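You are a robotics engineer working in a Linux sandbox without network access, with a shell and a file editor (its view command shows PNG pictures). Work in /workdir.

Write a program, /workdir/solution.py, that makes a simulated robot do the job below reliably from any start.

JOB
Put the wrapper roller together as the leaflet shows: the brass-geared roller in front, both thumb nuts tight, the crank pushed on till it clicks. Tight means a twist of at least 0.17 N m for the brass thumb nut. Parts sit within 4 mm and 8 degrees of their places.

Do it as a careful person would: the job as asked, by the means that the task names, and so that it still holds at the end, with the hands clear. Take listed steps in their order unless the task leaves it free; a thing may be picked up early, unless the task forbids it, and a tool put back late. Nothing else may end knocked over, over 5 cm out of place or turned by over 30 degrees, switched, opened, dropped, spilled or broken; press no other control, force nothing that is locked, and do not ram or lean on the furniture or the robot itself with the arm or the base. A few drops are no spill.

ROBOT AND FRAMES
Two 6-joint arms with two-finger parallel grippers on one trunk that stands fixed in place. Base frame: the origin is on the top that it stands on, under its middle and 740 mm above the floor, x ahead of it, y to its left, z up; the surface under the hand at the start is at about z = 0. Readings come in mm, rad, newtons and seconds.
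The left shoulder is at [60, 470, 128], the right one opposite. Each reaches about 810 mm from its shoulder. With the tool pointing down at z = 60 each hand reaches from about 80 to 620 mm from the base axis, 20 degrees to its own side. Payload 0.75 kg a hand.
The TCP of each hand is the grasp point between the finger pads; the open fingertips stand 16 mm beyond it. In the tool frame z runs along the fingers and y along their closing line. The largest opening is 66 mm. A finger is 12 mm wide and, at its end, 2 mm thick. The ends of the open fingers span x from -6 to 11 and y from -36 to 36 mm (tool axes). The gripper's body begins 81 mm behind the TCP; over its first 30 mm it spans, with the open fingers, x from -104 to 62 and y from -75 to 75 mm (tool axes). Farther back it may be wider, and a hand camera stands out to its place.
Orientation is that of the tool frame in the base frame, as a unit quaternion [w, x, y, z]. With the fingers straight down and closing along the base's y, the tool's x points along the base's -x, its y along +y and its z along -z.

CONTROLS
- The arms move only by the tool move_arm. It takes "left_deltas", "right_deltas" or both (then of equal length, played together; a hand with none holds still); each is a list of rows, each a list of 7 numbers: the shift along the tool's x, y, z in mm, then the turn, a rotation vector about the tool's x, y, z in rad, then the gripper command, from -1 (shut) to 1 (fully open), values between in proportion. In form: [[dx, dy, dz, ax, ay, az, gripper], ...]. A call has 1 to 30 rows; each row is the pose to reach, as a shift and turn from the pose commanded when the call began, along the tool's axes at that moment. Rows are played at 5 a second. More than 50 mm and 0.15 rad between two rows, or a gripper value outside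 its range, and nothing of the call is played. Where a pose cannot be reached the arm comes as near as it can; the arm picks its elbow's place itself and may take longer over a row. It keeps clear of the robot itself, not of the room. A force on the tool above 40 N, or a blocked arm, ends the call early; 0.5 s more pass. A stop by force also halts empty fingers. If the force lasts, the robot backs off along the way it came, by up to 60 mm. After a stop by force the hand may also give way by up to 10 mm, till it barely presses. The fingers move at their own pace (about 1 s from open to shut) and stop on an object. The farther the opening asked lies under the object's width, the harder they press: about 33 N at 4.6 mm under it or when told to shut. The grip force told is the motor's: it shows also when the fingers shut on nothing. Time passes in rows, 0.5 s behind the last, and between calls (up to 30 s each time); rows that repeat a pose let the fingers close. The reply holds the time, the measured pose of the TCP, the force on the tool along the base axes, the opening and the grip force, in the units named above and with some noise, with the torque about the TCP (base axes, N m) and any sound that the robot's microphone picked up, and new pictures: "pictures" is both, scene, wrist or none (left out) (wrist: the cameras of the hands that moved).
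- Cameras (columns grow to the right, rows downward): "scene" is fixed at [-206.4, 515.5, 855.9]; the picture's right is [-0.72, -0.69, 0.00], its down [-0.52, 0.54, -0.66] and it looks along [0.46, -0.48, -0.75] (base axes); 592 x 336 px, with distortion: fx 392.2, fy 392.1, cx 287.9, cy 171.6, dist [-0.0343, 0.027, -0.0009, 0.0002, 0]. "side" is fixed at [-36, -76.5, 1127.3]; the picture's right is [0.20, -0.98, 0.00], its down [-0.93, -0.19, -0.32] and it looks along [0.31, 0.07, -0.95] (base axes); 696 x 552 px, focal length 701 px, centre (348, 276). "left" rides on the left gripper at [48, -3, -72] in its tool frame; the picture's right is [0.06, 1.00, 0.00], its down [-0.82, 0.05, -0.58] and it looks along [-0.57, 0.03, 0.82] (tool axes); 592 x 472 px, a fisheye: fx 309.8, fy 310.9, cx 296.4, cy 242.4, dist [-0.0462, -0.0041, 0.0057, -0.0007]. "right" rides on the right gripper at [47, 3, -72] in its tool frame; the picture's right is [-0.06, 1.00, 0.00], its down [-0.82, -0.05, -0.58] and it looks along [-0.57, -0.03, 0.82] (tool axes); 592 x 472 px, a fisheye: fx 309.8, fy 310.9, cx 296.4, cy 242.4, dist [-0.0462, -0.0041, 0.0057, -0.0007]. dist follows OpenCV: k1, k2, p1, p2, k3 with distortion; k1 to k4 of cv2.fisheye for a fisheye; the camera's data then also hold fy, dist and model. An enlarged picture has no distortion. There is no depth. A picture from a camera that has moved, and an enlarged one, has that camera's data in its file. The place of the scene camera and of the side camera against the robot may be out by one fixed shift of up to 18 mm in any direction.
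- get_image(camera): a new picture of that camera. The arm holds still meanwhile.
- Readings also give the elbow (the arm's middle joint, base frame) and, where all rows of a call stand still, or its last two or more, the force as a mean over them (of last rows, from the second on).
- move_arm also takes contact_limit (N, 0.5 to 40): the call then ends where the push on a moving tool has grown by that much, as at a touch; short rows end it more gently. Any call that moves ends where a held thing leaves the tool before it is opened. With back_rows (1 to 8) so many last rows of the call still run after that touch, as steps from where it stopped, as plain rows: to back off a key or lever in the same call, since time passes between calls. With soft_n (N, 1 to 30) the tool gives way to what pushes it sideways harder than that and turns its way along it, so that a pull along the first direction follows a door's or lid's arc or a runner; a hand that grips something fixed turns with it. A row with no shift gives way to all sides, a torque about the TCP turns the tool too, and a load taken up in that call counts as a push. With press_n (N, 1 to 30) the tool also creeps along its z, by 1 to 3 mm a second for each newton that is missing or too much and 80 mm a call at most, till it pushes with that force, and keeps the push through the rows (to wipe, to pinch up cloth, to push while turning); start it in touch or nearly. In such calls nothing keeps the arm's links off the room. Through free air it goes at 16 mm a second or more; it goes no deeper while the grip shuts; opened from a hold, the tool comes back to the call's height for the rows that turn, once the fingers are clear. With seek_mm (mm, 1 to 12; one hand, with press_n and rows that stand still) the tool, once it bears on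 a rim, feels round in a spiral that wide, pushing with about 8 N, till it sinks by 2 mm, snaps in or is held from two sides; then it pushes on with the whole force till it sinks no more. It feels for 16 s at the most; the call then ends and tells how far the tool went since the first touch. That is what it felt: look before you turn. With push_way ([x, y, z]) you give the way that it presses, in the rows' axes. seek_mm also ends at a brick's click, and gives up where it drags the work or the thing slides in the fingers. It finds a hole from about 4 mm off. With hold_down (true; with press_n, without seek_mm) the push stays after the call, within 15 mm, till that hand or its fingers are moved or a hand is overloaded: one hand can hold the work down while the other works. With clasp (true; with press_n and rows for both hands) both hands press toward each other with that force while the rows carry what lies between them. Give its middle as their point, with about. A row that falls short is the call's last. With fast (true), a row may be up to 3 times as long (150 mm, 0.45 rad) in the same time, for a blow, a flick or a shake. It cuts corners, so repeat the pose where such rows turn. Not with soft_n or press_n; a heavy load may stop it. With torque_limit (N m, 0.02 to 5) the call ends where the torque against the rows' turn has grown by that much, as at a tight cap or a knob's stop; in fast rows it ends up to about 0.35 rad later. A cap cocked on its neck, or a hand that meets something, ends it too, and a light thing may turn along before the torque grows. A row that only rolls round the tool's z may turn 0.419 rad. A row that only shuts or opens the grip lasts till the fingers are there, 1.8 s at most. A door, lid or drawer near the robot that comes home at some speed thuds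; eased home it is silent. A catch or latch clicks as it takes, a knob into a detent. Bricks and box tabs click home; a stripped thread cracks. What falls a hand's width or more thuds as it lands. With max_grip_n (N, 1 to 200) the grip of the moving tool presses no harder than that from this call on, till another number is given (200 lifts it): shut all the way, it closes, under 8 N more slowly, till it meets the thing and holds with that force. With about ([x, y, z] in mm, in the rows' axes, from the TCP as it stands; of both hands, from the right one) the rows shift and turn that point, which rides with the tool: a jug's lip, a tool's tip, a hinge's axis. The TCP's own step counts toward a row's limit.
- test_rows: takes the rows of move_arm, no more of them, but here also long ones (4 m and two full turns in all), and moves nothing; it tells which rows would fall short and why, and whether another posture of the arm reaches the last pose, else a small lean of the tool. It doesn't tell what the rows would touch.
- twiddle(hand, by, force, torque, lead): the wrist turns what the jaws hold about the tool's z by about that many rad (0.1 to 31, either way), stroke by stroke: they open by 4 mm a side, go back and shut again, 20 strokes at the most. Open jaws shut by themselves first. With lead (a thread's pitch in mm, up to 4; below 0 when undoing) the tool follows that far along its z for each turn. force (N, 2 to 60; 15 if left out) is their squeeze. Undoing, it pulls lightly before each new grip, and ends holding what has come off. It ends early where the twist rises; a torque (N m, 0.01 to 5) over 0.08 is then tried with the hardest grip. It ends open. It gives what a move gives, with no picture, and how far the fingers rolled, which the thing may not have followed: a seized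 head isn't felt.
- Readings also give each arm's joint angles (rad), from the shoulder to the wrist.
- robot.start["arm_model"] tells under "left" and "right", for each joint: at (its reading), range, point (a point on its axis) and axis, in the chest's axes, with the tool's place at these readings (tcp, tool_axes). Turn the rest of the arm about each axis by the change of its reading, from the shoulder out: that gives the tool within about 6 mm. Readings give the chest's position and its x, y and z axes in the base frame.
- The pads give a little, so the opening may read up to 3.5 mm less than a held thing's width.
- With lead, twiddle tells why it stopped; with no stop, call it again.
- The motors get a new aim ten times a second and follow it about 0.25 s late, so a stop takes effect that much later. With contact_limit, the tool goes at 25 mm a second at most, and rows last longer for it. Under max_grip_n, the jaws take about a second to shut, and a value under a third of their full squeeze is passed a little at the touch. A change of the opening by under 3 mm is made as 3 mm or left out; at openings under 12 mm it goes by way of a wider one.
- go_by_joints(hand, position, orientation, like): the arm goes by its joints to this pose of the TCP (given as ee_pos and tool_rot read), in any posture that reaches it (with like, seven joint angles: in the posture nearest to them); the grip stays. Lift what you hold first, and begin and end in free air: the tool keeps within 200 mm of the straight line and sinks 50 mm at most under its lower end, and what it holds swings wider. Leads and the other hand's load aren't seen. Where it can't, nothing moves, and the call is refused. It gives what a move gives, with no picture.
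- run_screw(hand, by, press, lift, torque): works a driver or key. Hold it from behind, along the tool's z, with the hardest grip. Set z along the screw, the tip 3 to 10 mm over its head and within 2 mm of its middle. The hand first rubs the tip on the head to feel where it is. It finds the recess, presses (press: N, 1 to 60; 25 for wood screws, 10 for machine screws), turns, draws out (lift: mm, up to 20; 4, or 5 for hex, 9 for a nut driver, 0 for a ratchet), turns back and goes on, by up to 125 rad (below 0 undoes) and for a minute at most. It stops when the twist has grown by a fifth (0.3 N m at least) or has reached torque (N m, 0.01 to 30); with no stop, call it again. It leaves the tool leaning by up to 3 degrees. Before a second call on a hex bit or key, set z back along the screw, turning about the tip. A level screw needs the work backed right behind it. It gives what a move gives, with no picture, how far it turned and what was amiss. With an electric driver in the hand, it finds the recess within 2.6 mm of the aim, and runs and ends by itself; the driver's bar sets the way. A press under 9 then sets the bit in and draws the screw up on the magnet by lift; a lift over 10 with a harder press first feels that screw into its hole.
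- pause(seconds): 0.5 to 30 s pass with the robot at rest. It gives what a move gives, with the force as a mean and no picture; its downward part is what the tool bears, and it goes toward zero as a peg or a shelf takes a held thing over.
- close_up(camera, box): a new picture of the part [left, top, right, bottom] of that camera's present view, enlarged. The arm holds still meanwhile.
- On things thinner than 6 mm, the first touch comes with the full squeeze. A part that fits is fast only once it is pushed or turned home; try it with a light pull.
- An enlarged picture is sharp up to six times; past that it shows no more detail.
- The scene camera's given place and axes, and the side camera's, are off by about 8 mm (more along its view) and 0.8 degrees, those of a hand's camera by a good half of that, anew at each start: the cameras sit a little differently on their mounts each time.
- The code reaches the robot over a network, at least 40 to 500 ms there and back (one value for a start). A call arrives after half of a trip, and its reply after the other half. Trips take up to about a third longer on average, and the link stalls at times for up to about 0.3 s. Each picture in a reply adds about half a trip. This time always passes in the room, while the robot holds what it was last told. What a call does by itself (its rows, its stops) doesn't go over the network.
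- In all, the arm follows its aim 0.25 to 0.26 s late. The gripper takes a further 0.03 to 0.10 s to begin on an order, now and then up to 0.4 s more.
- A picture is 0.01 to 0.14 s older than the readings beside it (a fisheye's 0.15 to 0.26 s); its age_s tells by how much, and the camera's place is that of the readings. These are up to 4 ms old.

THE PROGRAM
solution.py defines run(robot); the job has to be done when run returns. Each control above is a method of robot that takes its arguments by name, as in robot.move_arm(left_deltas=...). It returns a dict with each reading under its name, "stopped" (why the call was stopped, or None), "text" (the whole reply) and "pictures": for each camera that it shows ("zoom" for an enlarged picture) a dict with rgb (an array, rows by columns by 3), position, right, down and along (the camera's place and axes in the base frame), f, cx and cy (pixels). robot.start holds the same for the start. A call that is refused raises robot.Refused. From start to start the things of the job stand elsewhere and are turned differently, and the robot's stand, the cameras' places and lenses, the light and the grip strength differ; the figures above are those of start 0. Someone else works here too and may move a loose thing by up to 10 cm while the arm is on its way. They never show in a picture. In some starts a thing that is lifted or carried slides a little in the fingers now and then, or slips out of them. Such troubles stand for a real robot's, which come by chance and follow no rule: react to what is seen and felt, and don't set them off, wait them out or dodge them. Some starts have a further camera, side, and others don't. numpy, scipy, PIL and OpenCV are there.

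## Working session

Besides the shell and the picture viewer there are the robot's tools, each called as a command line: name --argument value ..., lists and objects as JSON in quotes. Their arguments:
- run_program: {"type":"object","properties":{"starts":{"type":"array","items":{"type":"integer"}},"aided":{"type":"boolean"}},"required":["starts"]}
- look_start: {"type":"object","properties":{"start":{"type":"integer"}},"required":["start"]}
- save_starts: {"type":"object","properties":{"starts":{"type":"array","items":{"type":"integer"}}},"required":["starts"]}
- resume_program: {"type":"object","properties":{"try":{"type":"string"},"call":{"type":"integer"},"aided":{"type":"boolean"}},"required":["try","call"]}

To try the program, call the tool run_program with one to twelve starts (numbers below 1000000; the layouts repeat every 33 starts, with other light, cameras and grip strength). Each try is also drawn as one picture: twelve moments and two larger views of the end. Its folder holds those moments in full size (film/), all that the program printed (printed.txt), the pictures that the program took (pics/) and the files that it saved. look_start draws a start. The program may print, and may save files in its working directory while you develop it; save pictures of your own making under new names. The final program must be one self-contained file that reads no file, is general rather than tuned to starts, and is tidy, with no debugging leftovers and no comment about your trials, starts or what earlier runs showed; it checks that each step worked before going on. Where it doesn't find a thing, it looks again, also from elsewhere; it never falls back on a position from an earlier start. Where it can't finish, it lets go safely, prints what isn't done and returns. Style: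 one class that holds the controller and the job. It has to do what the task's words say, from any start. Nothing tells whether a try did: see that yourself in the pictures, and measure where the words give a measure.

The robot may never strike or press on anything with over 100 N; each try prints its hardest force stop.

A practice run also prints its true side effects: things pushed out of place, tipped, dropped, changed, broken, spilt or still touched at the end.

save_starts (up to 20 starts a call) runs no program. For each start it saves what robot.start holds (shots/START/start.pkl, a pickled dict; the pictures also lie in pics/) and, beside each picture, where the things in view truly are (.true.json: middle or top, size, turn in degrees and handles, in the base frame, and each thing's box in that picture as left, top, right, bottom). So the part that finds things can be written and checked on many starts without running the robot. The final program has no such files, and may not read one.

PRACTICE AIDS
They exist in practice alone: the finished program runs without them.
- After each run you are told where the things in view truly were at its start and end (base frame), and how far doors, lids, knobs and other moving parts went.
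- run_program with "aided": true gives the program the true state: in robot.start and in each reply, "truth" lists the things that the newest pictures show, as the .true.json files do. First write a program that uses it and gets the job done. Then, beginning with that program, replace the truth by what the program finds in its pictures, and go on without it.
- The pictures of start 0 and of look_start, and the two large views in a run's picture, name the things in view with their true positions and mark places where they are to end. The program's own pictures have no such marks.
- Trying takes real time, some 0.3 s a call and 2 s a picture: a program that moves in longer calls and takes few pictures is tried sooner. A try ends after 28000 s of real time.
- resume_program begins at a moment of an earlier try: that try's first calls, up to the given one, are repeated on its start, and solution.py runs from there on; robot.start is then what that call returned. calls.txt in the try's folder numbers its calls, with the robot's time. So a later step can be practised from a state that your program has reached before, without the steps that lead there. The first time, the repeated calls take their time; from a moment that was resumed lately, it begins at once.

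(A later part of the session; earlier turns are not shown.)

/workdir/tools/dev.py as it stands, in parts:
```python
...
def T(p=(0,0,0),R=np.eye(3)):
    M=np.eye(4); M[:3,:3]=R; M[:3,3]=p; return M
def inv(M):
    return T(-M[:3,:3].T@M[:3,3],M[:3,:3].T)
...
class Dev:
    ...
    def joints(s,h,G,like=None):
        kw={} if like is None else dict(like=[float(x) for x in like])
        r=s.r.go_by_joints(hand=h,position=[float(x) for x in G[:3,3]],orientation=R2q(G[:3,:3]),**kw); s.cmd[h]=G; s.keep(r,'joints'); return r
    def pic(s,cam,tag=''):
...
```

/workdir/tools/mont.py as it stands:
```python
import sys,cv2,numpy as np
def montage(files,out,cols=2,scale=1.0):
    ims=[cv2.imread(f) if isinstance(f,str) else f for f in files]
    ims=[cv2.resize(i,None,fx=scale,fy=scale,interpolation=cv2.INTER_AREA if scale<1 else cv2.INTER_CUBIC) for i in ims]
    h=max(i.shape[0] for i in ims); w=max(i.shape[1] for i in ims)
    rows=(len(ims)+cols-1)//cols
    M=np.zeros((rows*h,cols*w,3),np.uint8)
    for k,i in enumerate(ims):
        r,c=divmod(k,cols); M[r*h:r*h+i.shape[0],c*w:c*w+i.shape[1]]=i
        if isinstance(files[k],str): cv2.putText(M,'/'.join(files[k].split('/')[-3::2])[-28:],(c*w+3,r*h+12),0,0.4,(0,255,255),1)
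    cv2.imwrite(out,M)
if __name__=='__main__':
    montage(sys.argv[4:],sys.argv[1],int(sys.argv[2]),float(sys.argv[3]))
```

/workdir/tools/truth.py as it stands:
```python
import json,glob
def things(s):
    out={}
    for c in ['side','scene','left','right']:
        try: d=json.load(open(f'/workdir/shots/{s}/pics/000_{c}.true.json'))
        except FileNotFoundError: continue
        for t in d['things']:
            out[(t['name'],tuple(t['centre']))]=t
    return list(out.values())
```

View /workdir/v/a.png

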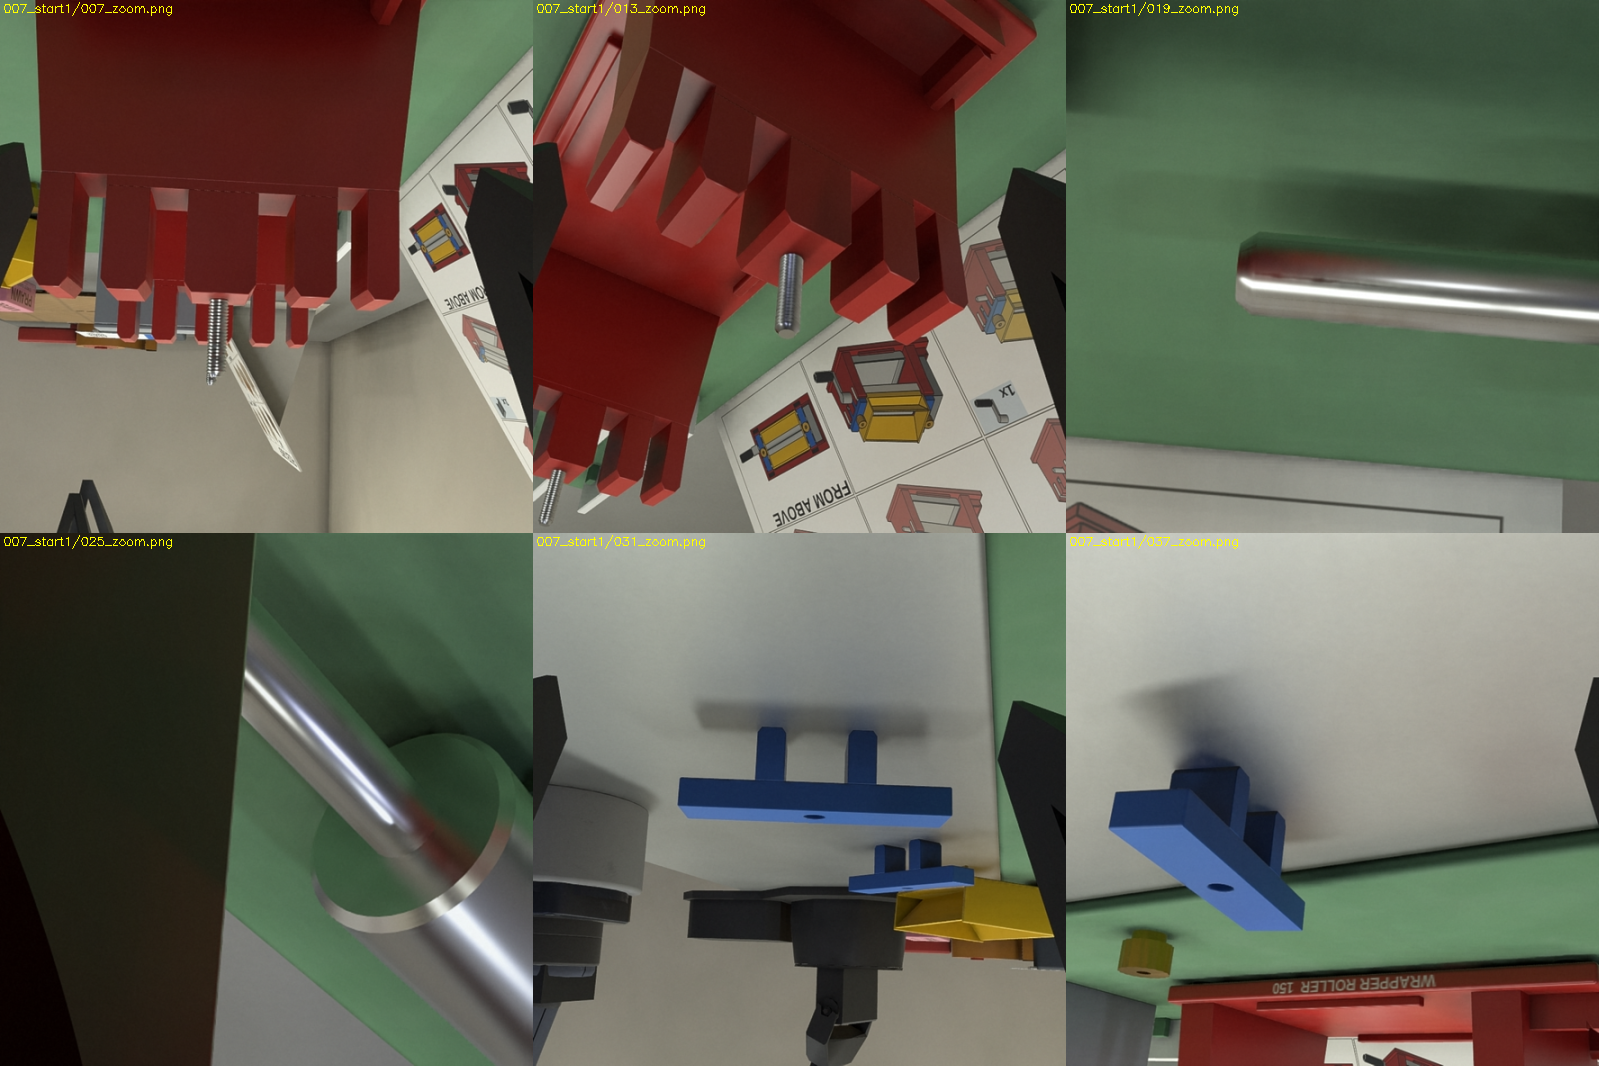

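View /workdir/v/b.png

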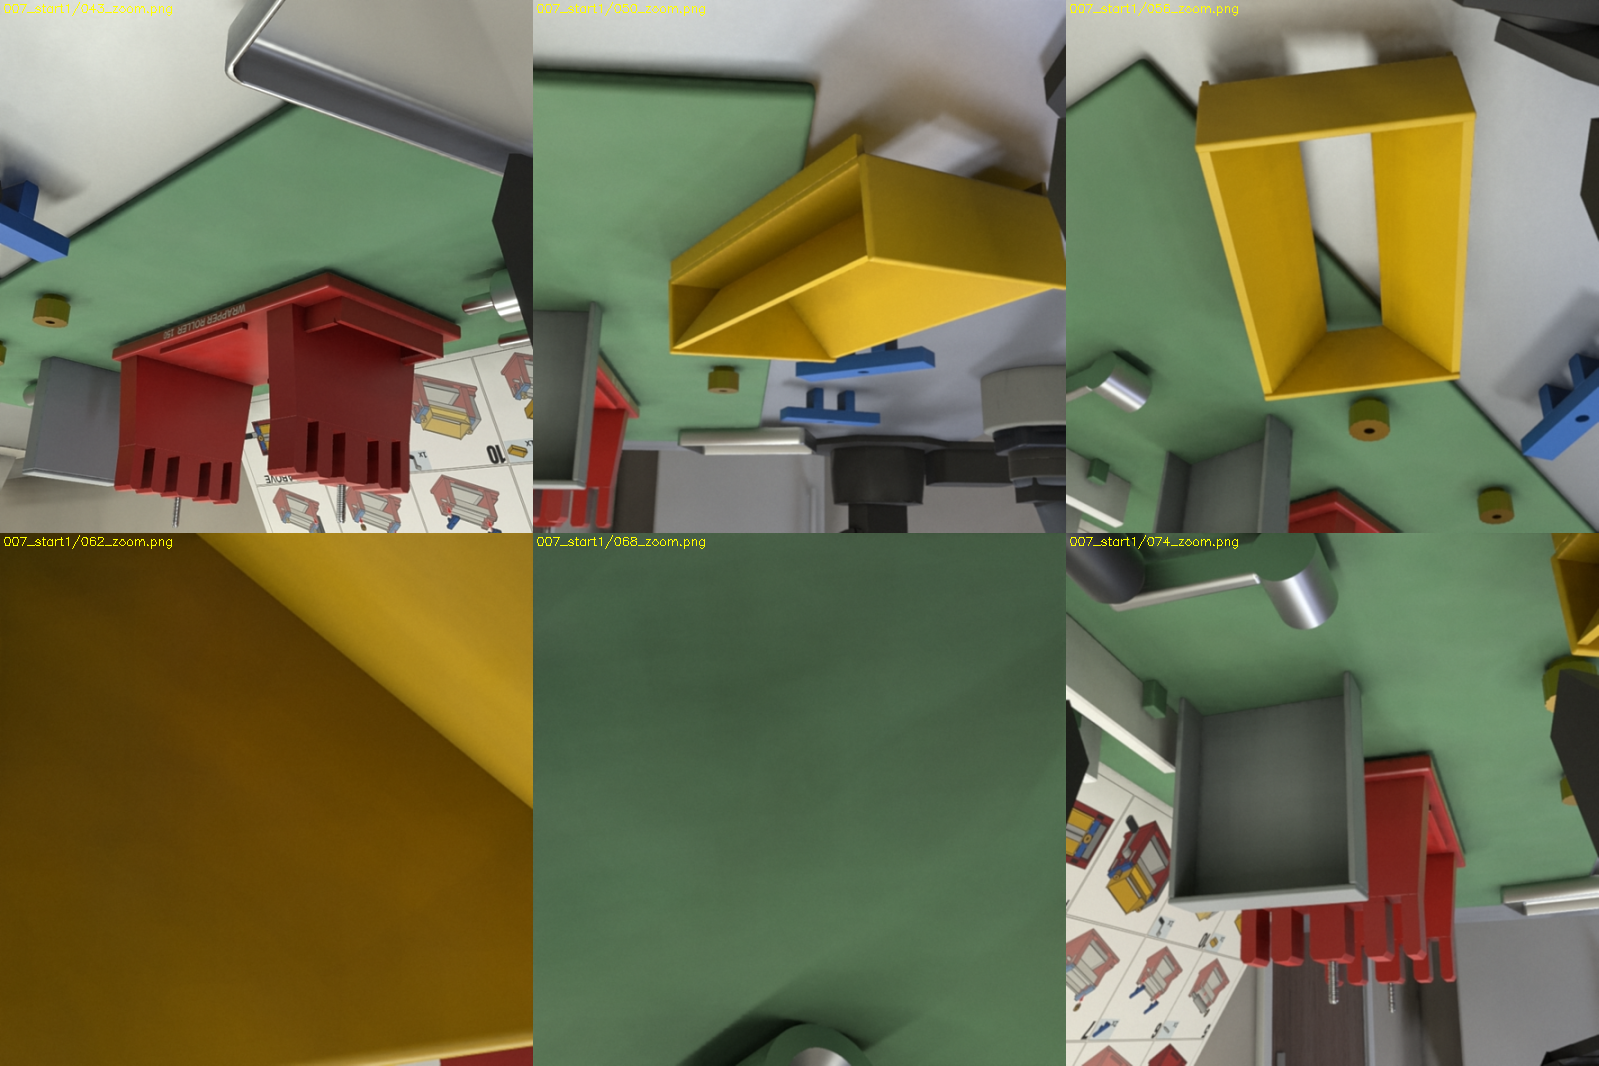

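```bash
mkdir -p /workdir/src; cd /workdir; cat > src/a_geometry.py <<'E'
import itertools
from types import SimpleNamespace

import cv2
import numpy as np
from scipy.spatial import ConvexHull
from scipy.spatial.transform import Rotation

# ---------------------------------------------------------------- poses (4 x 4, mm and rad)

X, Y, Z = np.eye(3)
DEG = np.pi / 180


def unit(v):
    v = np.asarray(v, float)
    return v / (np.linalg.norm(v, axis=-1, keepdims=True) + 1e-12)


def turn(vector):
    return cv2.Rodrigues(np.asarray(vector, float))[0]


def turn_of(matrix):
    return Rotation.from_matrix(matrix).as_rotvec()


def pose(place=(0, 0, 0), axes=np.eye(3)):
    m = np.eye(4)
    m[:3, :3], m[:3, 3] = axes, place
    return m


def inverse(m):
    return pose(-m[:3, :3].T @ m[:3, 3], m[:3, :3].T)


def apply(m, points):
    return np.asarray(points, float) @ m[:3, :3].T + m[:3, 3]


def moved(m, shift):
    return pose(m[:3, 3] + shift, m[:3, :3])


def step(twist):
    return pose(twist[:3], turn(twist[3:]))


def twist_of(m):
    return np.r_[m[:3, 3], turn_of(m[:3, :3])]


def adjoint(m):
    axes = m[:3, :3]
    return np.block([[axes, np.cross(m[:3, 3], axes.T).T], [np.zeros((3, 3)), axes]])


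def spread(mm, degrees):
    """Covariance of a pose from its standard deviations along and about its own axes."""
    return np.diag(np.r_[np.ones(3) * mm, np.ones(3) * degrees * DEG] ** 2)


# ---------------------------------------------------------------- shapes: unions of convex solids

def box(xs, ys, zs):
    return np.array(list(itertools.product(xs, ys, zs)), float)


def prism(profile, ys):
    """A convex (x, z) profile drawn out along y."""
    return np.array([(x, y, z) for x, z in profile for y in ys], float)


def ring(axis, at, radius, centre=(0, 0, 0), sides=32):
    angle = np.arange(sides) * 2 * np.pi / sides
    points = np.c_[np.full(sides, at), radius * np.cos(angle), radius * np.sin(angle)]
    return np.roll(points, axis, axis=1) + centre


def barrel(axis, profile, centre=(0, 0, 0), sides=32):
    """A convex solid of revolution from (place along the axis, radius) pairs."""
    return np.vstack([ring(axis, at, radius, centre, sides) for at, radius in profile])


def depth_in(form, points):
    """How deep each point lies in the shape; below zero outside."""
    heights = points @ form.planes[:, :3].T + form.planes[:, 3]
    return -np.maximum.reduceat(heights, form.starts, axis=1).min(axis=1)


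def shape(solids, marks=(), colour=None, pitch=1.5):
    """Planes for hiding and collision, and points along the visible edges for fitting.

    marks are (closed loop, face normal) pairs for the rims of holes."""
    planes, edges, corners = [], [], []
    for points in solids:
        hull, first = ConvexHull(points), sum(map(len, corners))
        normals = hull.equations[:, :3]
        planes.append(np.unique(hull.equations.round(5), axis=0))
        corners.append(points)
        for face, k in np.ndindex(hull.neighbors.shape):
            other = hull.neighbors[face, k]
            if other > face and normals[face] @ normals[other] < 0.9999:
                edges.append((*(np.delete(hull.simplices[face], k) + first), normals[face], normals[other]))
    solid_corners = np.vstack(corners)
    for loop, normal in marks:
        first = sum(map(len, corners))
        corners.append(loop)
        edges += [(first + k, first + (k + 1) % len(loop), normal, normal) for k in range(len(loop))]
    form = SimpleNamespace(planes=np.vstack(planes), starts=np.cumsum([0] + [len(p) for p in planes[:-1]]),
                           corners=solid_corners, low=solid_corners.min(axis=0), high=solid_corners.max(axis=0),
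                           solids=solids, colour=colour, vertices=np.vstack(corners))
    tail, head, one, two = (np.array(column) for column in zip(*edges))
    span = form.vertices[head] - form.vertices[tail]
    length = np.linalg.norm(span, axis=1)
    count = np.maximum(1, np.round(length / pitch)).astype(int)
    edge = np.repeat(np.arange(len(count)), count)
    share = np.concatenate([(np.arange(n) + 0.5) / n for n in count])
    points = form.vertices[tail[edge]] + span[edge] * share[:, None]
    one, two = one[edge].astype(float), two[edge].astype(float)
    cosine = np.sum(one * two, axis=1, keepdims=True)
    into_one, into_two = unit(one * cosine - two), unit(two * cosine - one)
    hidden_one = depth_in(form, points + 0.3 * into_one + 0.05 * one) > 0
    hidden_two = depth_in(form, points + 0.3 * into_two + 0.05 * two) > 0
    bare = np.where(hidden_one[:, None], two, one)
    beyond = points - 0.3 * np.where(hidden_one[:, None], into_two, into_one)
    joint = hidden_one | hidden_two
    crease = depth_in(form, beyond + 0.1 * bare) > 0
    keep = ~joint | (crease & ~(hidden_one & hidden_two))
    form.smooth = ((cosine[:, 0] > 0.93) & (cosine[:, 0] < 0.99999))[keep]
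    form.one = np.where(joint[:, None], bare, one)[keep]
    form.two = np.where(joint[:, None], bare, two)[keep]
    form.points, form.along, form.length = points[keep], unit(span)[edge][keep], (length / count)[edge][keep]
    form.rank = np.arange(keep.sum()) * 0.618034 % 1
    form.link = (tail[edge][keep], head[edge][keep], share[keep])  # DEV
    return form


def first_hit(form, origin, rays):
    """Distance along each unit ray to where it enters the shape; infinite for a miss."""
    with np.errstate(divide='ignore', invalid='ignore'):
        a, b = (form.low - origin) / rays, (form.high - origin) / rays
        near = np.minimum(a, b).max(axis=1) < np.maximum(a, b).min(axis=1)
        slope = (rays[near] @ form.planes[:, :3].T).astype(np.float32)
        reach = (-(form.planes[:, :3] @ origin + form.planes[:, 3] + 0.04)).astype(np.float32) / slope
    enter = np.maximum.reduceat(np.where(slope < 0, reach, -np.inf), form.starts, axis=1)
    leave = np.minimum.reduceat(np.where(slope >= 0, reach, np.inf), form.starts, axis=1)
    distance = np.full(len(rays), np.inf)
    distance[near] = np.where((enter < leave) & (enter > 0), enter, np.inf).min(axis=1, initial=np.inf)
    return distance


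E
cat > src/c_vision.py <<'E'
# ---------------------------------------------------------------- pictures

def ramp(value, low, high):
    return np.clip((value - low) / (high - low), 0, 1)


def likeness(colour, rgb):
    """How well pixels suit a part's colour, from 0 to 1."""
    r, g, b = np.moveaxis(np.asarray(rgb, np.float32), -1, 0)
    top = np.maximum(np.maximum(r, g), b)
    if colour == 'red':
        return ramp((r - np.maximum(g, b)) / (r + 12), 0.17, 0.33) * ramp((g - b) / (r + 12), 0.36, 0.22)
    if colour == 'blue':
        return ramp((b - r) / (b + 12), 0.27, 0.42) * ramp((b - g) / (b + 12), 0.05, 0.15)
    if colour == 'yellow':
        return ramp((np.minimum(r, g) - b) / (top + 12), 0.27, 0.42)
    if colour == 'green':
        return ramp((g - np.maximum(r, b)) / (g + 12), 0.05, 0.13) * ramp(b / (g + 1), 0.3, 0.45)
    if colour == 'pale':
        return ramp((top - np.minimum(np.minimum(r, g), b)) / (top + 12), 0.33, 0.2)
    if colour == 'dark':
        return ramp(top, 90, 55) * ramp(top - np.minimum(np.minimum(r, g), b), 30, 15)
    return np.ones_like(r)


def pixels(view, points):
    """Where points in the camera's own axes show in its picture."""
    x, y, z = np.moveaxis(points, -1, 0)
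    k = view.dist
    if view.model == 'fisheye':
        radius = np.hypot(x, y) + 1e-9
        angle = np.arctan2(radius, z)
        scale = angle * np.polyval([k[3], k[2], k[1], k[0], 1], np.minimum(angle, 1.6) ** 2) / radius
        x, y = x * scale, y * scale
    else:
        x, y = x / np.maximum(z, 1e-3), y / np.maximum(z, 1e-3)
        if view.model == 'radial':
            rr = np.minimum(x * x + y * y, 2)
            scale = np.polyval([k[4], k[1], k[0], 1], rr)
            x, y = (x * scale + 2 * k[2] * x * y + k[3] * (rr + 2 * x * x),
                    y * scale + 2 * k[3] * x * y + k[2] * (rr + 2 * y * y))
    return np.stack([view.f * x + view.cx - 0.5, view.fy * y + view.cy - 0.5], axis=-1)


def in_picture(view, spots, margin=2):
    rows, columns = view.rgb.shape[:2]
    inside = np.all((spots > margin) & (spots < np.array([columns, rows]) - 1 - margin), axis=-1)
    if view.model == 'fisheye':
        inside &= np.hypot(spots[..., 0] - view.cx, spots[..., 1] - view.cy) < 1.02 * view.f
    return inside


def sample(image, spots):
    spots = np.clip(spots, -1e4, 1e4).astype(np.float32)
    return cv2.remap(image, spots[..., 0], spots[..., 1], cv2.INTER_LINEAR, borderMode=cv2.BORDER_REPLICATE)


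def camera_in(picture):
    axes = np.c_[picture['right'], picture['down'], picture['along']]
    return pose(picture['position'], Rotation.from_matrix(axes).as_matrix())


def make_view(picture, carrier, mount=np.eye(4), blinds=()):
    """A picture from a camera that sits at mount on carrier; blinds are (shape, pose on the carrier) pairs."""
    rgb = np.asarray(picture['rgb'])
    return SimpleNamespace(rgb=rgb, soft=cv2.GaussianBlur(rgb.astype(np.float32), (0, 0), 0.7), f=picture['f'],
                           fy=picture.get('fy', picture['f']), cx=picture['cx'], cy=picture['cy'],
                           model=picture.get('model'), dist=picture.get('dist'), carrier=carrier, mount=mount,
                           blinds=blinds)


def camera_of(view):
    return view.carrier.pose @ view.mount


def hit_distance(view, rays, things, blinds=True):
    """How far each ray from the camera gets before it meets one of the things or the camera's own hand."""
    eye = camera_of(view)[:3, 3]
    placed = [(thing.form, thing.pose) for thing in things]
    placed += [(form, view.carrier.pose @ place) for form, place in view.blinds if blinds]
    distance = np.full(len(rays), np.inf)
    for form, place in placed:
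        distance = np.minimum(distance, first_hit(form, apply(inverse(place), eye), rays @ place[:3, :3]))
    return distance


def visible_edges(view, thing, others, spacing):
    """The edge points of a thing that a view should show, about spacing pixels apart."""
    form, camera = thing.form, camera_of(view)
    eye = apply(inverse(thing.pose), camera[:3, 3])
    distance = np.linalg.norm(form.points - eye, axis=1)
    rays = (form.points - eye) / distance[:, None]
    front_one, front_two = np.sum(form.one * rays, axis=1) < 0, np.sum(form.two * rays, axis=1) < 0
    outline = front_one != front_two
    across = np.cross(rays, form.along)
    seen_length = np.linalg.norm(across, axis=1) * form.length * view.f / distance
    keep = np.where(form.smooth, outline, front_one | front_two) & (form.rank * spacing < seen_length)
    across = unit(across) * np.where(np.sum(across * (form.one + form.two), axis=1) < 0, -1, 1)[:, None]
    rays, across = rays @ thing.pose[:3, :3].T, across @ thing.pose[:3, :3].T
    keep[keep] = in_picture(view, pixels(view, rays[keep] @ camera[:3, :3]))
    keep[keep] = hit_distance(view, rays[keep], [thing] + others) > distance[keep] - 0.6
    index = np.flatnonzero(keep)
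    beside = unit(rays[index] + across[index] * 3 / view.f)
    free = outline[index] & np.isinf(hit_distance(view, beside, [thing], blinds=False))
    return SimpleNamespace(view=view, thing=thing, index=index, rays=rays[index], across=across[index],
                           distance=distance[index], free=free)


def find_edges(edges, reach):
    """Adds to each edge point the best few steps in colour within reach pixels across it."""
    view, axes = edges.view, camera_of(edges.view)[:3, :3]
    offsets = np.arange(-reach - 3, reach + 4.0)
    rays = (edges.rays[:, None] + edges.across[:, None] * offsets[:, None] / view.f) @ axes
    sideways = (np.cross(edges.rays, edges.across) @ axes)[:, None] * 1.2 / view.f
    spots = pixels(view, rays)
    colours = (sample(view.soft, spots) + sample(view.soft, pixels(view, rays + sideways))
               + sample(view.soft, pixels(view, rays - sideways))) / 3
    change = colours[:, 2:] - colours[:, :-2]
    grey = change.mean(axis=2, keepdims=True)
    change = np.sqrt(grey[..., 0] ** 2 + 3 * np.sum((change - grey) ** 2, axis=2))
    before, here, after = change[:, 1:-3], change[:, 2:-2], change[:, 3:-1]
    contrast = here / (2.5 + 0.04 * colours[:, 3:-3].mean(axis=2))
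    weight = ramp(contrast, 0.6, 3) * (here >= before) * (here > after) * in_picture(view, spots[:, 3:-3])
    if edges.thing.form.colour:
        like = likeness(edges.thing.form.colour, colours)
        inner, outer = np.maximum(like[:, 1:-5], like[:, :-6]), np.minimum(like[:, 5:-1], like[:, 6:])
        if edges.thing.form.colour == 'pale':
            weight *= inner
        else:
            weight *= inner * np.where(edges.free[:, None], 1 - 0.9 * outer, 0.6)
    fine = 0.5 * (before - after) / np.minimum(before - 2 * here + after, -1e-6)
    best = np.argsort(-weight * (1 - 0.3 * np.abs(offsets[3:-3]) / reach), axis=1)[:, :5]
    edges.weight = np.take_along_axis(weight, best, axis=1)
    edges.offset = np.take_along_axis(offsets[3:-3] + np.clip(fine, -0.5, 0.5), best, axis=1)


def edge_slopes(edges, holder):
    """How far each edge point moves across itself, in pixels, as if it rode on a holder that takes a small step."""
    points = camera_of(edges.view)[:3, 3] + edges.rays * edges.distance[:, None]
    across = edges.across @ holder.pose[:3, :3]
    lever = np.cross(apply(inverse(holder.pose), points), across)
    return np.c_[across, lever] * (edges.view.f / edges.distance)[:, None]


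def belief(holder, mean, covariance, base=None):
    """What is known of a pose beforehand; with base, of the pose as seen from that other holder."""
    return SimpleNamespace(holder=holder, mean=mean, weight=np.linalg.inv(covariance), base=base)


def fit(views, things, beliefs, reaches=(12, 5, 3), screens=(), spacing=5):
    """Moves every holder that has a belief till the things' edges lie on those in the pictures.

    Leaves with each holder its covariance and what the pictures alone tell of it, and with each thing
    its support: the share of its outline that was found."""
    holders = list({id(b.holder): b.holder for b in beliefs}.values())
    slot = {id(h): slice(6 * k, 6 * k + 6) for k, h in enumerate(holders)}
    size = 6 * len(holders)
    for reach in reaches:
        known, pull = np.zeros((size, size)), np.zeros(size)
        for b in beliefs:
            seen = b.holder.pose if b.base is None else inverse(b.base.pose) @ b.holder.pose
            slope = np.zeros((6, size))
            slope[:, slot[id(b.holder)]] = np.eye(6)
            if id(b.base) in slot:
                slope[:, slot[id(b.base)]] = -adjoint(inverse(seen))
            known += slope.T @ b.weight @ slope
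            pull -= slope.T @ b.weight @ twist_of(inverse(b.mean) @ seen)
        sets = []
        for view, thing in itertools.product(views, things):
            edges = visible_edges(view, thing, [t for t in (*things, *screens) if t is not thing], spacing)
            if len(edges.index):
                find_edges(edges, reach)
                edges.slope = np.zeros((len(edges.index), size))
                for holder, sign in ((thing, 1), (view.carrier, -1)):
                    if id(holder) in slot:
                        edges.slope[:, slot[id(holder)]] += sign * edge_slopes(edges, holder)
                edges.noise = np.hypot(0.5, 0.25 * view.f / edges.distance)
                sets.append(edges)
        change, told = np.linalg.solve(known, pull), np.zeros((size, size))
        if sets:
            slope, offset, weight, noise = (np.concatenate([getattr(e, name) for e in sets])
                                            for name in ('slope', 'offset', 'weight', 'noise'))
            change = np.zeros(size)
            for blur in np.geomspace(reach / 2, max(reach / 8, 0.5), 10):
                width = np.hypot(blur, noise)
                vote = weight * np.exp(-0.5 * ((offset - (slope @ change)[:, None]) / width[:, None]) ** 2)
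                vote /= vote.sum(axis=1, keepdims=True) + 0.15
                firmness = 0.25 / (noise ** 2 + 0.2 * blur ** 2)
                told = (slope.T * vote.sum(axis=1) * firmness) @ slope
                change = np.linalg.solve(known + told, pull + slope.T @ ((vote * offset).sum(axis=1) * firmness))
        for holder in holders:
            holder.pose = holder.pose @ step(change[slot[id(holder)]])
    covariance = np.linalg.inv(known + told)
    for holder in holders:
        holder.covariance = covariance[slot[id(holder)], slot[id(holder)]]
    for thing in things:
        found = [np.zeros(0)]
        for e in sets:
            if e.thing is thing:
                miss = np.abs(e.offset - (e.slope @ change)[:, None]) / (1 + e.noise[:, None])
                e.found = np.max((miss < 1) * np.minimum(1, 3 * e.weight), axis=1)
                found.append(e.found[e.free])
        found = np.concatenate(found)
        thing.count, thing.support = len(found), found.sum() / (len(found) + 3)
    return sets


E
cat > tools/lib.py <<'E'
"""loads the source pieces into one namespace"""
import glob,pickle,sys,os
for _f in sorted(glob.glob('/workdir/src/*.py')): exec(compile(open(_f).read(),_f,'exec'))
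sys.path.insert(0,'/workdir/tools')
from mont import montage
NS=SimpleNamespace
np.set_printoptions(precision=2,suppress=True,linewidth=200)
def q2R(q): return Rotation.from_quat([q[1],q[2],q[3],q[0]]).as_matrix()
def draw(view,things,scale=1,sets=None,screens=()):
    im=cv2.resize(view.rgb[...,::-1].copy(),None,fx=scale,fy=scale,interpolation=cv2.INTER_CUBIC)
    for t in things:
        e=visible_edges(view,t,[o for o in (*things,*screens) if o is not t],4/scale)
        if not len(e.index): continue
        find_edges(e,3); ok=np.max((np.abs(e.offset)<1+np.hypot(.5,.25*view.f/e.distance)[:,None])*e.weight,axis=1)>.15
        for p,o in zip(pixels(view,e.rays@camera_of(view)[:3,:3]),ok):
            x,y=np.round((p+.5)*scale-.5).astype(int); im[y:y+1+(scale<1.5)*0+1,x:x+2]=(255,255,0) if o else (255,0,255)
    return im
def load(run): return pickle.load(open(glob.glob(f'/workdir/runs/{run}*/log.pkl')[0],'rb'))
E
cat > tools/params.py <<'E'
from lib import *
def frame(p):
    g=NS(**p); S=[box((-65,65),(-110,138),(8,g.base))]
    c=g.ch
    for s in (1,-1):
        ys=(s*g.yin,s*g.yout)
        S.append(prism([(-g.wb,g.base),(g.wb,g.base),(g.wm,g.floor),(-g.wm,g.floor)],ys))
        S.append(prism([(-g.a,g.floor),(g.a,g.floor),(g.a,g.top-g.cz),(g.a-c,g.top),(c-g.a,g.top),(-g.a,g.top-g.cz)],ys))
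        for t in (1,-1):
            for x0,x1 in ((g.b,g.c),(g.d,g.wm)):
                S.append(prism([(t*x0,g.floor),(t*x1,g.floor),(t*x1,g.top-g.cz),(t*(x1-c),g.top),(t*(x0+c),g.top),(t*x0,g.top-g.cz)],ys))
        S.append(box((s*g.r0,s*g.r1),(-g.rl,g.rl),(g.base,g.rz)))
        S.append(box((s*g.p0,s*g.p1),(g.yout,g.py),(g.base,g.pz)))
    S.append(box((-g.p2,g.p2),(g.q0,g.q1),(g.base,g.pz)))
    return S
FR=dict(base=18,yin=78,yout=102,wb=58,wm=52,floor=92,top=122,ch=3,cz=3,a=10.2,b=20.8,c=34,d=43,r0=52,r1=56,rl=50,rz=22,p0=44,p1=48,py=132,pz=30,p2=48,q0=129,q1=133)
E
cat > /tmp/t.py <<'E'
import sys; sys.path.insert(0,'/workdir/tools')
from params import *
import time
t=time.time(); F=NS(form=shape(frame(FR),colour='red'),pose=pose((415,0,0))); print(time.time()-t,len(F.form.points))
B=NS(form=shape([box((-185,125),(-420,420),(0,8))],colour='green',pitch=3),pose=pose((415,0,0)))
ims=[]
for run,tags in(('006',('lcheek','frameL','frameR','rcheek')),('007',('lcheek','lcheek2'))):
  for e in load(run):
    if e['tag'].split(':')[0] in tags and ':' in e['tag']:
        p=e['reply']['pictures']['zoom']; c=NS(pose=camera_in(p)); v=make_view(p,c); T0=c.pose.copy()
        t=time.time(); fit([v],[F,B],[belief(c,T0,spread(10,4))],reaches=(60,30,12,5,3)); 
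        d=twist_of(inverse(T0)@c.pose); print(e['tag'],d[:3],d[3:]/DEG,F.support,B.support,time.time()-t)
        ims.append(draw(v,[F,B]))
montage(ims,'/workdir/v/a.png',3,1)
E
python3 /tmp/t.py
```

```text
0.028919458389282227 4778
lcheek:left [ 0.31 -0.15 -8.92] [-2.86  1.71 -0.44] 0.8864253403374512 0.7029994312889766 0.07851743698120117
frameL:left [-2.04 -2.65 -5.84] [-1.73 -0.82 -1.49] 0.9351989836966406 0.6294348839410516 0.05921292304992676
rcheek:right [ 5.33  0.56 -0.47] [-1.91 -1.19  0.49] 0.7687066385133118 0.7708570816450648 0.060353755950927734
frameR:right [ 4.   -4.23  1.42] [-0.09  1.48  1.13] 0.8003461845219135 0.59375 0.05832958221435547
lcheek:left [ 2.12  0.81 -8.8 ] [-2.45  3.1   0.48] 0.7747840220908379 0.6378018083897504 0.07567596435546875
lcheek2:left [ 0.35 -2.24 -5.31] [-1.74 -0.33 -2.11] 0.8191221075192574 0.0009626564109858907 0.13371706008911133
```

View /workdir/v/a.png

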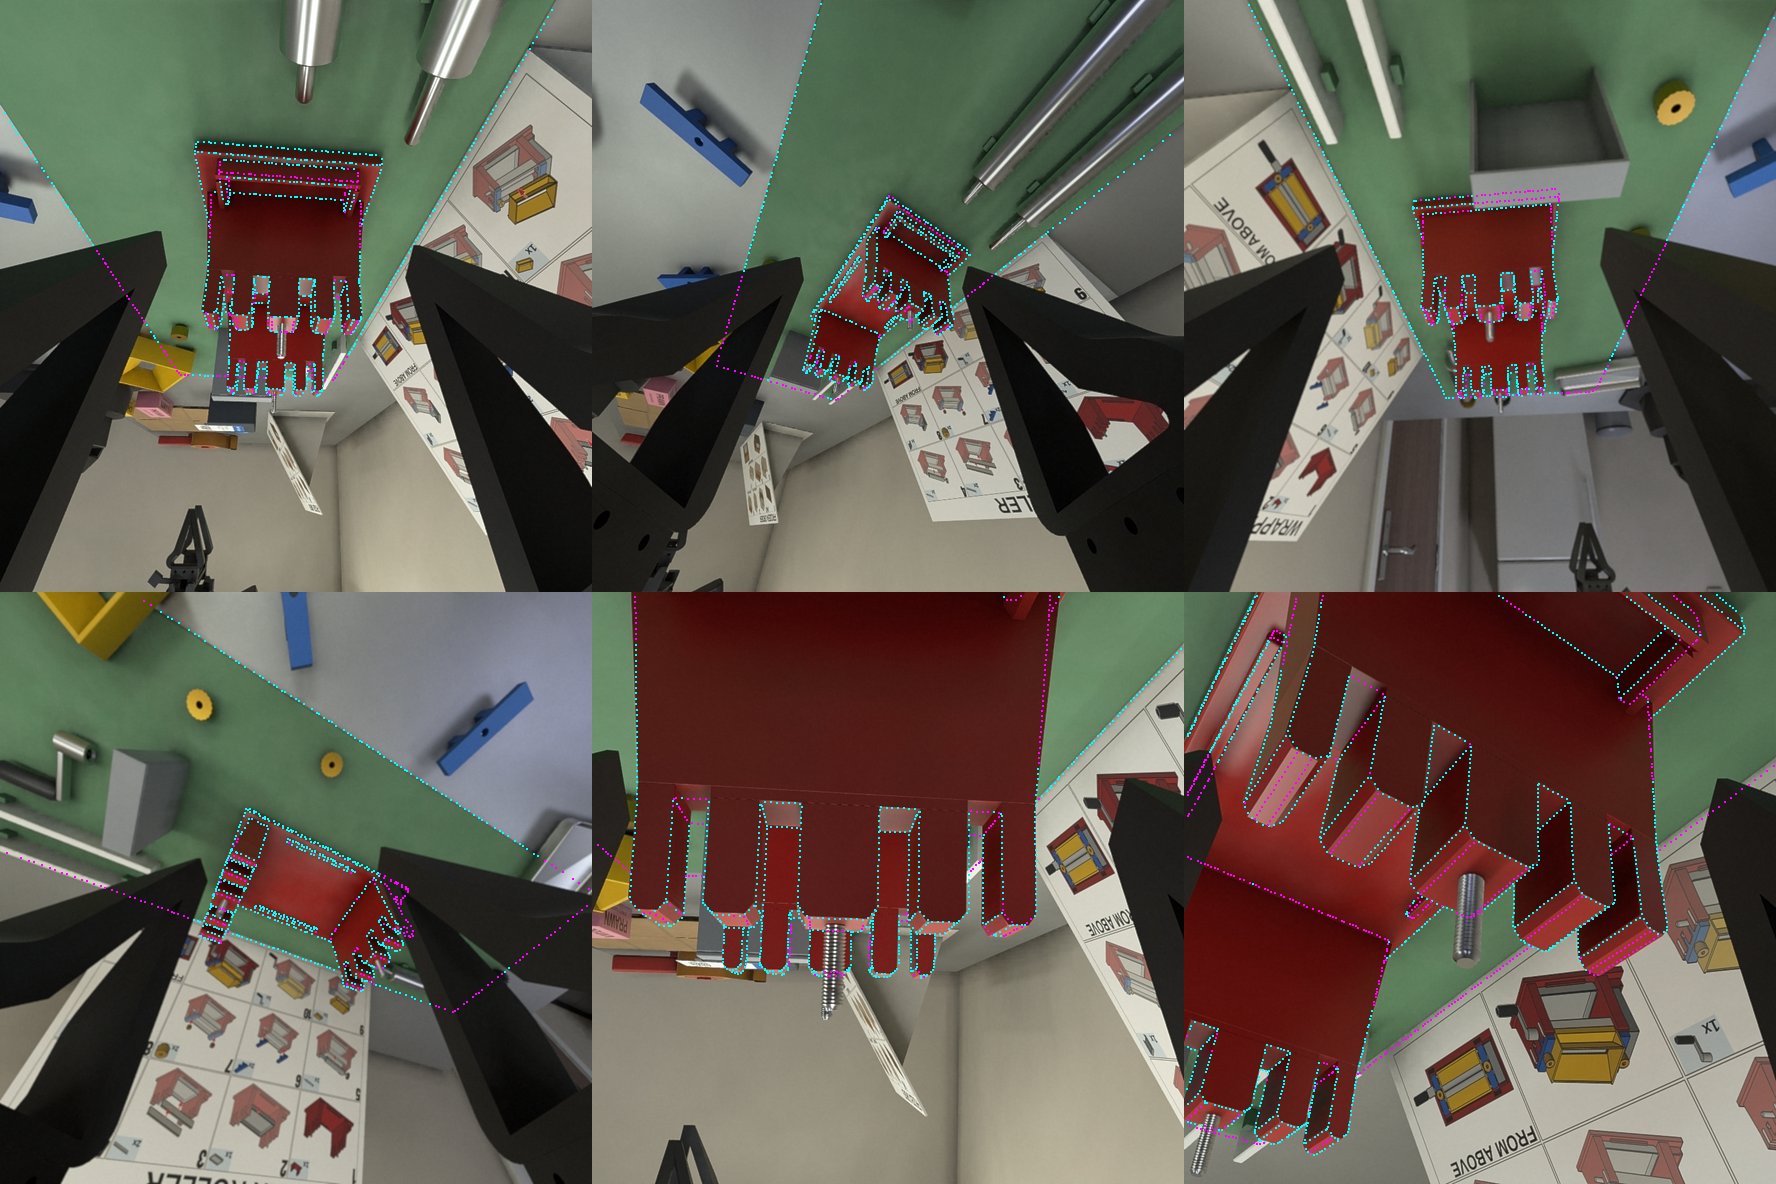

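```bash
cd /workdir
cat > tools/shapefit.py <<'E'
from lib import *
def shapefit(build,p,free,cases,colour=None,iters=4,reach=4,sig=3.0,pitch=1.5,spacing=4,verbose=True):
    """cases: list of NS(views, thing(holder with .pose), others(list of things), beliefs). build(p)->solids or (solids,marks)"""
    p=dict(p); p0=dict(p)
    def mk(p):
        b=build(p); return b if isinstance(b,tuple) else (b,())
    def verts(p):
        s,m=mk(p); return np.vstack(list(s)+[l for l,_ in m])
    for it in range(iters):
        s,m=mk(p); form=shape(s,m,colour=colour,pitch=pitch); V=verts(p)
        dV=np.stack([(verts({**p,k:p[k]+.01})-V)/.01 for k in free],-1)
        a,b,t=form.link; dP=dV[a]*(1-t)[:,None,None]+dV[b]*t[:,None,None]
        n=len(free); H=np.eye(n)/sig**2; g=-np.array([p[k]-p0[k] for k in free])/sig**2; sup=[]
        for c in cases:
            ts=c.thing if isinstance(c.thing,list) else [c.thing]
            for t_ in ts: t_.form=form
            sets=fit(c.views,ts+c.others,c.beliefs,reaches=(reach*2,reach),spacing=spacing); sup.append(ts[0].support)
            sets=fit(c.views,ts+c.others,c.beliefs,reaches=(reach,),spacing=spacing)
            if not sets: continue
            holders=list({id(b.holder):b.holder for b in c.beliefs}.values()); K=6*len(holders); A=np.zeros((K+n,K+n)); r=np.zeros(K+n)
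            sl={id(h):slice(6*k,6*k+6) for k,h in enumerate(holders)}
            for bl in c.beliefs:
                seen=bl.holder.pose if bl.base is None else inverse(bl.base.pose)@bl.holder.pose
                J=np.zeros((6,K+n)); J[:,sl[id(bl.holder)]]=np.eye(6)
                if id(bl.base) in sl: J[:,sl[id(bl.base)]]=-adjoint(inverse(seen))
                A+=J.T@bl.weight@J; r-=J.T@bl.weight@twist_of(inverse(bl.mean)@seen)
            for e in sets:
                Js=np.zeros((len(e.index),n))
                if any(e.thing is t_ for t_ in ts): Js=np.einsum('ni,nik->nk',e.across@e.thing.pose[:3,:3],dP[e.index])*(e.view.f/e.distance)[:,None]
                J=np.c_[e.slope,Js]; w=np.hypot(reach/2*(1-it/iters*.7),e.noise)
                vote=e.weight*np.exp(-.5*(e.offset/w[:,None])**2); vote/=vote.sum(1,keepdims=True)+.15
                f=.25/e.noise**2; A+=(J.T*vote.sum(1)*f)@J; r+=J.T@((vote*e.offset).sum(1)*f)
            S=A[K:,:K]@np.linalg.inv(A[:K,:K]); H+=A[K:,K:]-S@A[:K,K:]; g+=r[K:]-S@r[:K]
        d=np.linalg.solve(H,g); sd=np.sqrt(np.diag(np.linalg.inv(H)))
        for k,x in zip(free,d): p[k]+=x
    if verbose: print('support %.2f'%np.mean(sup),' '.join(f'{k}={p[k]:.2f}({s:.2f})' for k,s in zip(free,sd)))
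    s,m=mk(p); form=shape(s,m,colour=colour,pitch=pitch)
    for c in cases:
        for t_ in (c.thing if isinstance(c.thing,list) else [c.thing]): t_.form=form
    return p
def all_pics(runs):
    for run in runs:
        for e in load(run):
            for k,p in e['reply'].get('pictures',{}).items():
                cam=e['tag'].split(':')[1] if k=='zoom' else k
                yield NS(run=run,tag=e['tag'].split(':')[0],cam=cam,zoom=k=='zoom',p=p,e=e)
E
cat > tools/params.py <<'E'
from shapefit import *
def frame(p):
    g=NS(**p); S=[box((-g.bx,g.bx),(g.by0,g.by1),(8,g.base))]
    c=g.ch
    for s in (1,-1):
        ys=(s*g.yin,s*g.yout)
        S.append(prism([(-g.wb,g.base),(g.wb,g.base),(g.wm,g.floor),(-g.wm,g.floor)],ys))
        S.append(prism([(-g.a,g.floor),(g.a,g.floor),(g.a,g.top-g.cz),(g.a-c,g.top),(c-g.a,g.top),(-g.a,g.top-g.cz)],ys))
        for t in (1,-1):
            for x0,x1 in ((g.b,g.c),(g.d,g.wm)):
                S.append(prism([(t*x0,g.floor),(t*x1,g.floor),(t*x1,g.top-g.cz),(t*(x1-c),g.top),(t*(x0+c),g.top),(t*x0,g.top-g.cz)],ys))
            S.append(box((t*g.a,t*g.b),ys,(g.floor,g.floor2)))
        S.append(box((s*g.r0,s*g.r1),(-g.rl,g.rl),(g.base,g.rz)))
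        S.append(box((s*g.p0,s*g.p1),(g.yout,g.py),(g.base,g.pz)))
    S.append(box((-g.p2,g.p2),(g.q0,g.q1),(g.base,g.pz2)))
    return S
FR=dict(bx=65,by0=-110,by1=138,base=18,yin=78,yout=102,wb=60,wm=52,floor=89,floor2=92,top=122,ch=3,cz=3,a=10.2,b=20.8,c=34,d=43,r0=52,r1=56,rl=50,rz=22,p0=44,p1=48,py=132,pz=30,pz2=30,p2=48,q0=129,q1=133)
BOARD=shape([box((-185,125),(-420,420),(0,8))],colour='green',pitch=3)
E
cat > /tmp/t.py <<'E'
import sys; sys.path.insert(0,'/workdir/tools')
from params import *
cases=[]; form=shape(frame(FR),colour='red')
for q in all_pics(['006','007']):
    if q.cam=='scene' or (not q.zoom and q.cam!='side'): continue
    F=NS(form=form,pose=pose((415,0,0))); B=NS(form=BOARD,pose=pose((415,0,0)))
    c=NS(pose=camera_in(q.p)); v=make_view(q.p,c); T0=c.pose.copy(); bl=[belief(c,T0,spread(10,4))]
    fit([v],[F,B],bl,reaches=(60,30,12,5,3))
    print(q.run,q.tag,F.count,round(F.support,2),end=' | ')
    if F.support>.55 and F.count>100: cases.append(NS(views=[v],thing=F,others=[B],beliefs=bl,q=q))
import json
for n in (6,):
    p=json.load(open(f'/workdir/runs/005_start0/pics/00{n}_zoom.json')); p['rgb']=cv2.imread(f'/workdir/runs/005_start0/pics/00{n}_zoom.png')[...,::-1]
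    F=NS(form=form,pose=pose((415,0,0))); c=NS(pose=camera_in(p)); v=make_view(p,c); bl=[belief(c,c.pose.copy(),spread(10,1))]
    fit([v],[F],bl,reaches=(90,60,30,12,5,3)); print(F.support); cases.append(NS(views=[v],thing=F,others=[],beliefs=bl))
free=[k for k in FR if k not in('bx','by0','by1')]
p=shapefit(frame,FR,free,cases,'red',iters=6,reach=6)
p=shapefit(frame,p,free,cases,'red',iters=5,reach=3)
print({k:round(float(v),1) for k,v in p.items()})
montage([draw(c.views[0],[c.thing]) for c in (cases[-1],[c for c in cases[:-1] if c.q.tag=='shafts' or c.q.tag=='lcheek2'][0],[c for c in cases[:-1] if c.q.tag=='pan'][-1])],'/workdir/v/a.png',3,.9)
E
python3 /tmp/t.py
```

```text
006 start 107 0.63 | 006 lcheek 225 0.95 | 006 frameL 122 0.95 | 006 frameL2 151 0.77 | 006 gears 0 0.0 | 006 shafts 124 0.75 | 006 pan 58 0.56 | 006 block 40 0.57 | 006 rcheek 187 0.8 | 006 frameR 147 0.8 | 006 guard 147 0.47 | 006 crank 0 0.0 | 006 hopper 48 0.35 | 006 nut 0 0.0 | 007 start 107 0.63 | 007 lcheek 368 0.84 | 007 lcheek2 283 0.9 | 007 shaft 11 0.0 | 007 shaft2 3 0.0 | 007 block 0 0.0 | 007 block2 150 0.46 | 007 pan 272 0.6 | 007 hopper 90 0.56 | 007 hopper 39 0.52 | 007 nut 147 0.0 | 007 crank 0 0.0 | 007 guard 249 0.55 | 0.9116072715016226
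support 0.83 base=19.29(0.08) yin=78.78(0.04) yout=102.81(0.05) wb=60.48(0.08) wm=52.37(0.04) floor=89.50(0.12) floor2=92.51(0.11) top=122.62(0.09) ch=1.69(0.04) cz=3.24(0.07) a=10.28(0.04) b=21.27(0.03) c=33.77(0.04) d=42.93(0.04) r0=52.42(0.05) r1=56.75(0.05) rl=49.77(0.15) rz=23.31(0.12) p0=43.50(0.08) p1=48.32(0.09) py=132.00(3.00) pz=31.98(0.16) pz2=35.54(0.13) p2=49.21(0.14) q0=130.23(0.08) q1=135.29(0.07)
support 0.79 base=19.88(0.09) yin=78.78(0.05) yout=102.74(0.05) wb=60.39(0.08) wm=52.35(0.04) floor=89.97(0.12) floor2=93.06(0.12) top=123.20(0.10) ch=1.75(0.04) cz=3.27(0.07) a=10.27(0.04) b=21.22(0.03) c=33.74(0.04) d=42.91(0.04) r0=52.36(0.06) r1=56.89(0.05) rl=49.86(0.15) rz=24.56(0.13) p0=43.48(0.08) p1=48.19(0.10) py=132.00(3.00) pz=32.44(0.17) pz2=36.17(0.13) p2=49.25(0.14) q0=129.82(0.09) q1=135.16(0.07)
{'bx': 65.0, 'by0': -110.0, 'by1': 138.0, 'base': 19.9, 'yin': 78.8, 'yout': 102.7, 'wb': 60.4, 'wm': 52.3, 'floor': 90.0, 'floor2': 93.1, 'top': 123.2, 'ch': 1.8, 'cz': 3.3, 'a': 10.3, 'b': 21.2, 'c': 33.7, 'd': 42.9, 'r0': 52.4, 'r1': 56.9, 'rl': 49.9, 'rz': 24.6, 'p0': 43.5, 'p1': 48.2, 'py': 132.0, 'pz': 32.4, 'pz2': 36.2, 'p2': 49.3, 'q0': 129.8, 'q1': 135.2}
```

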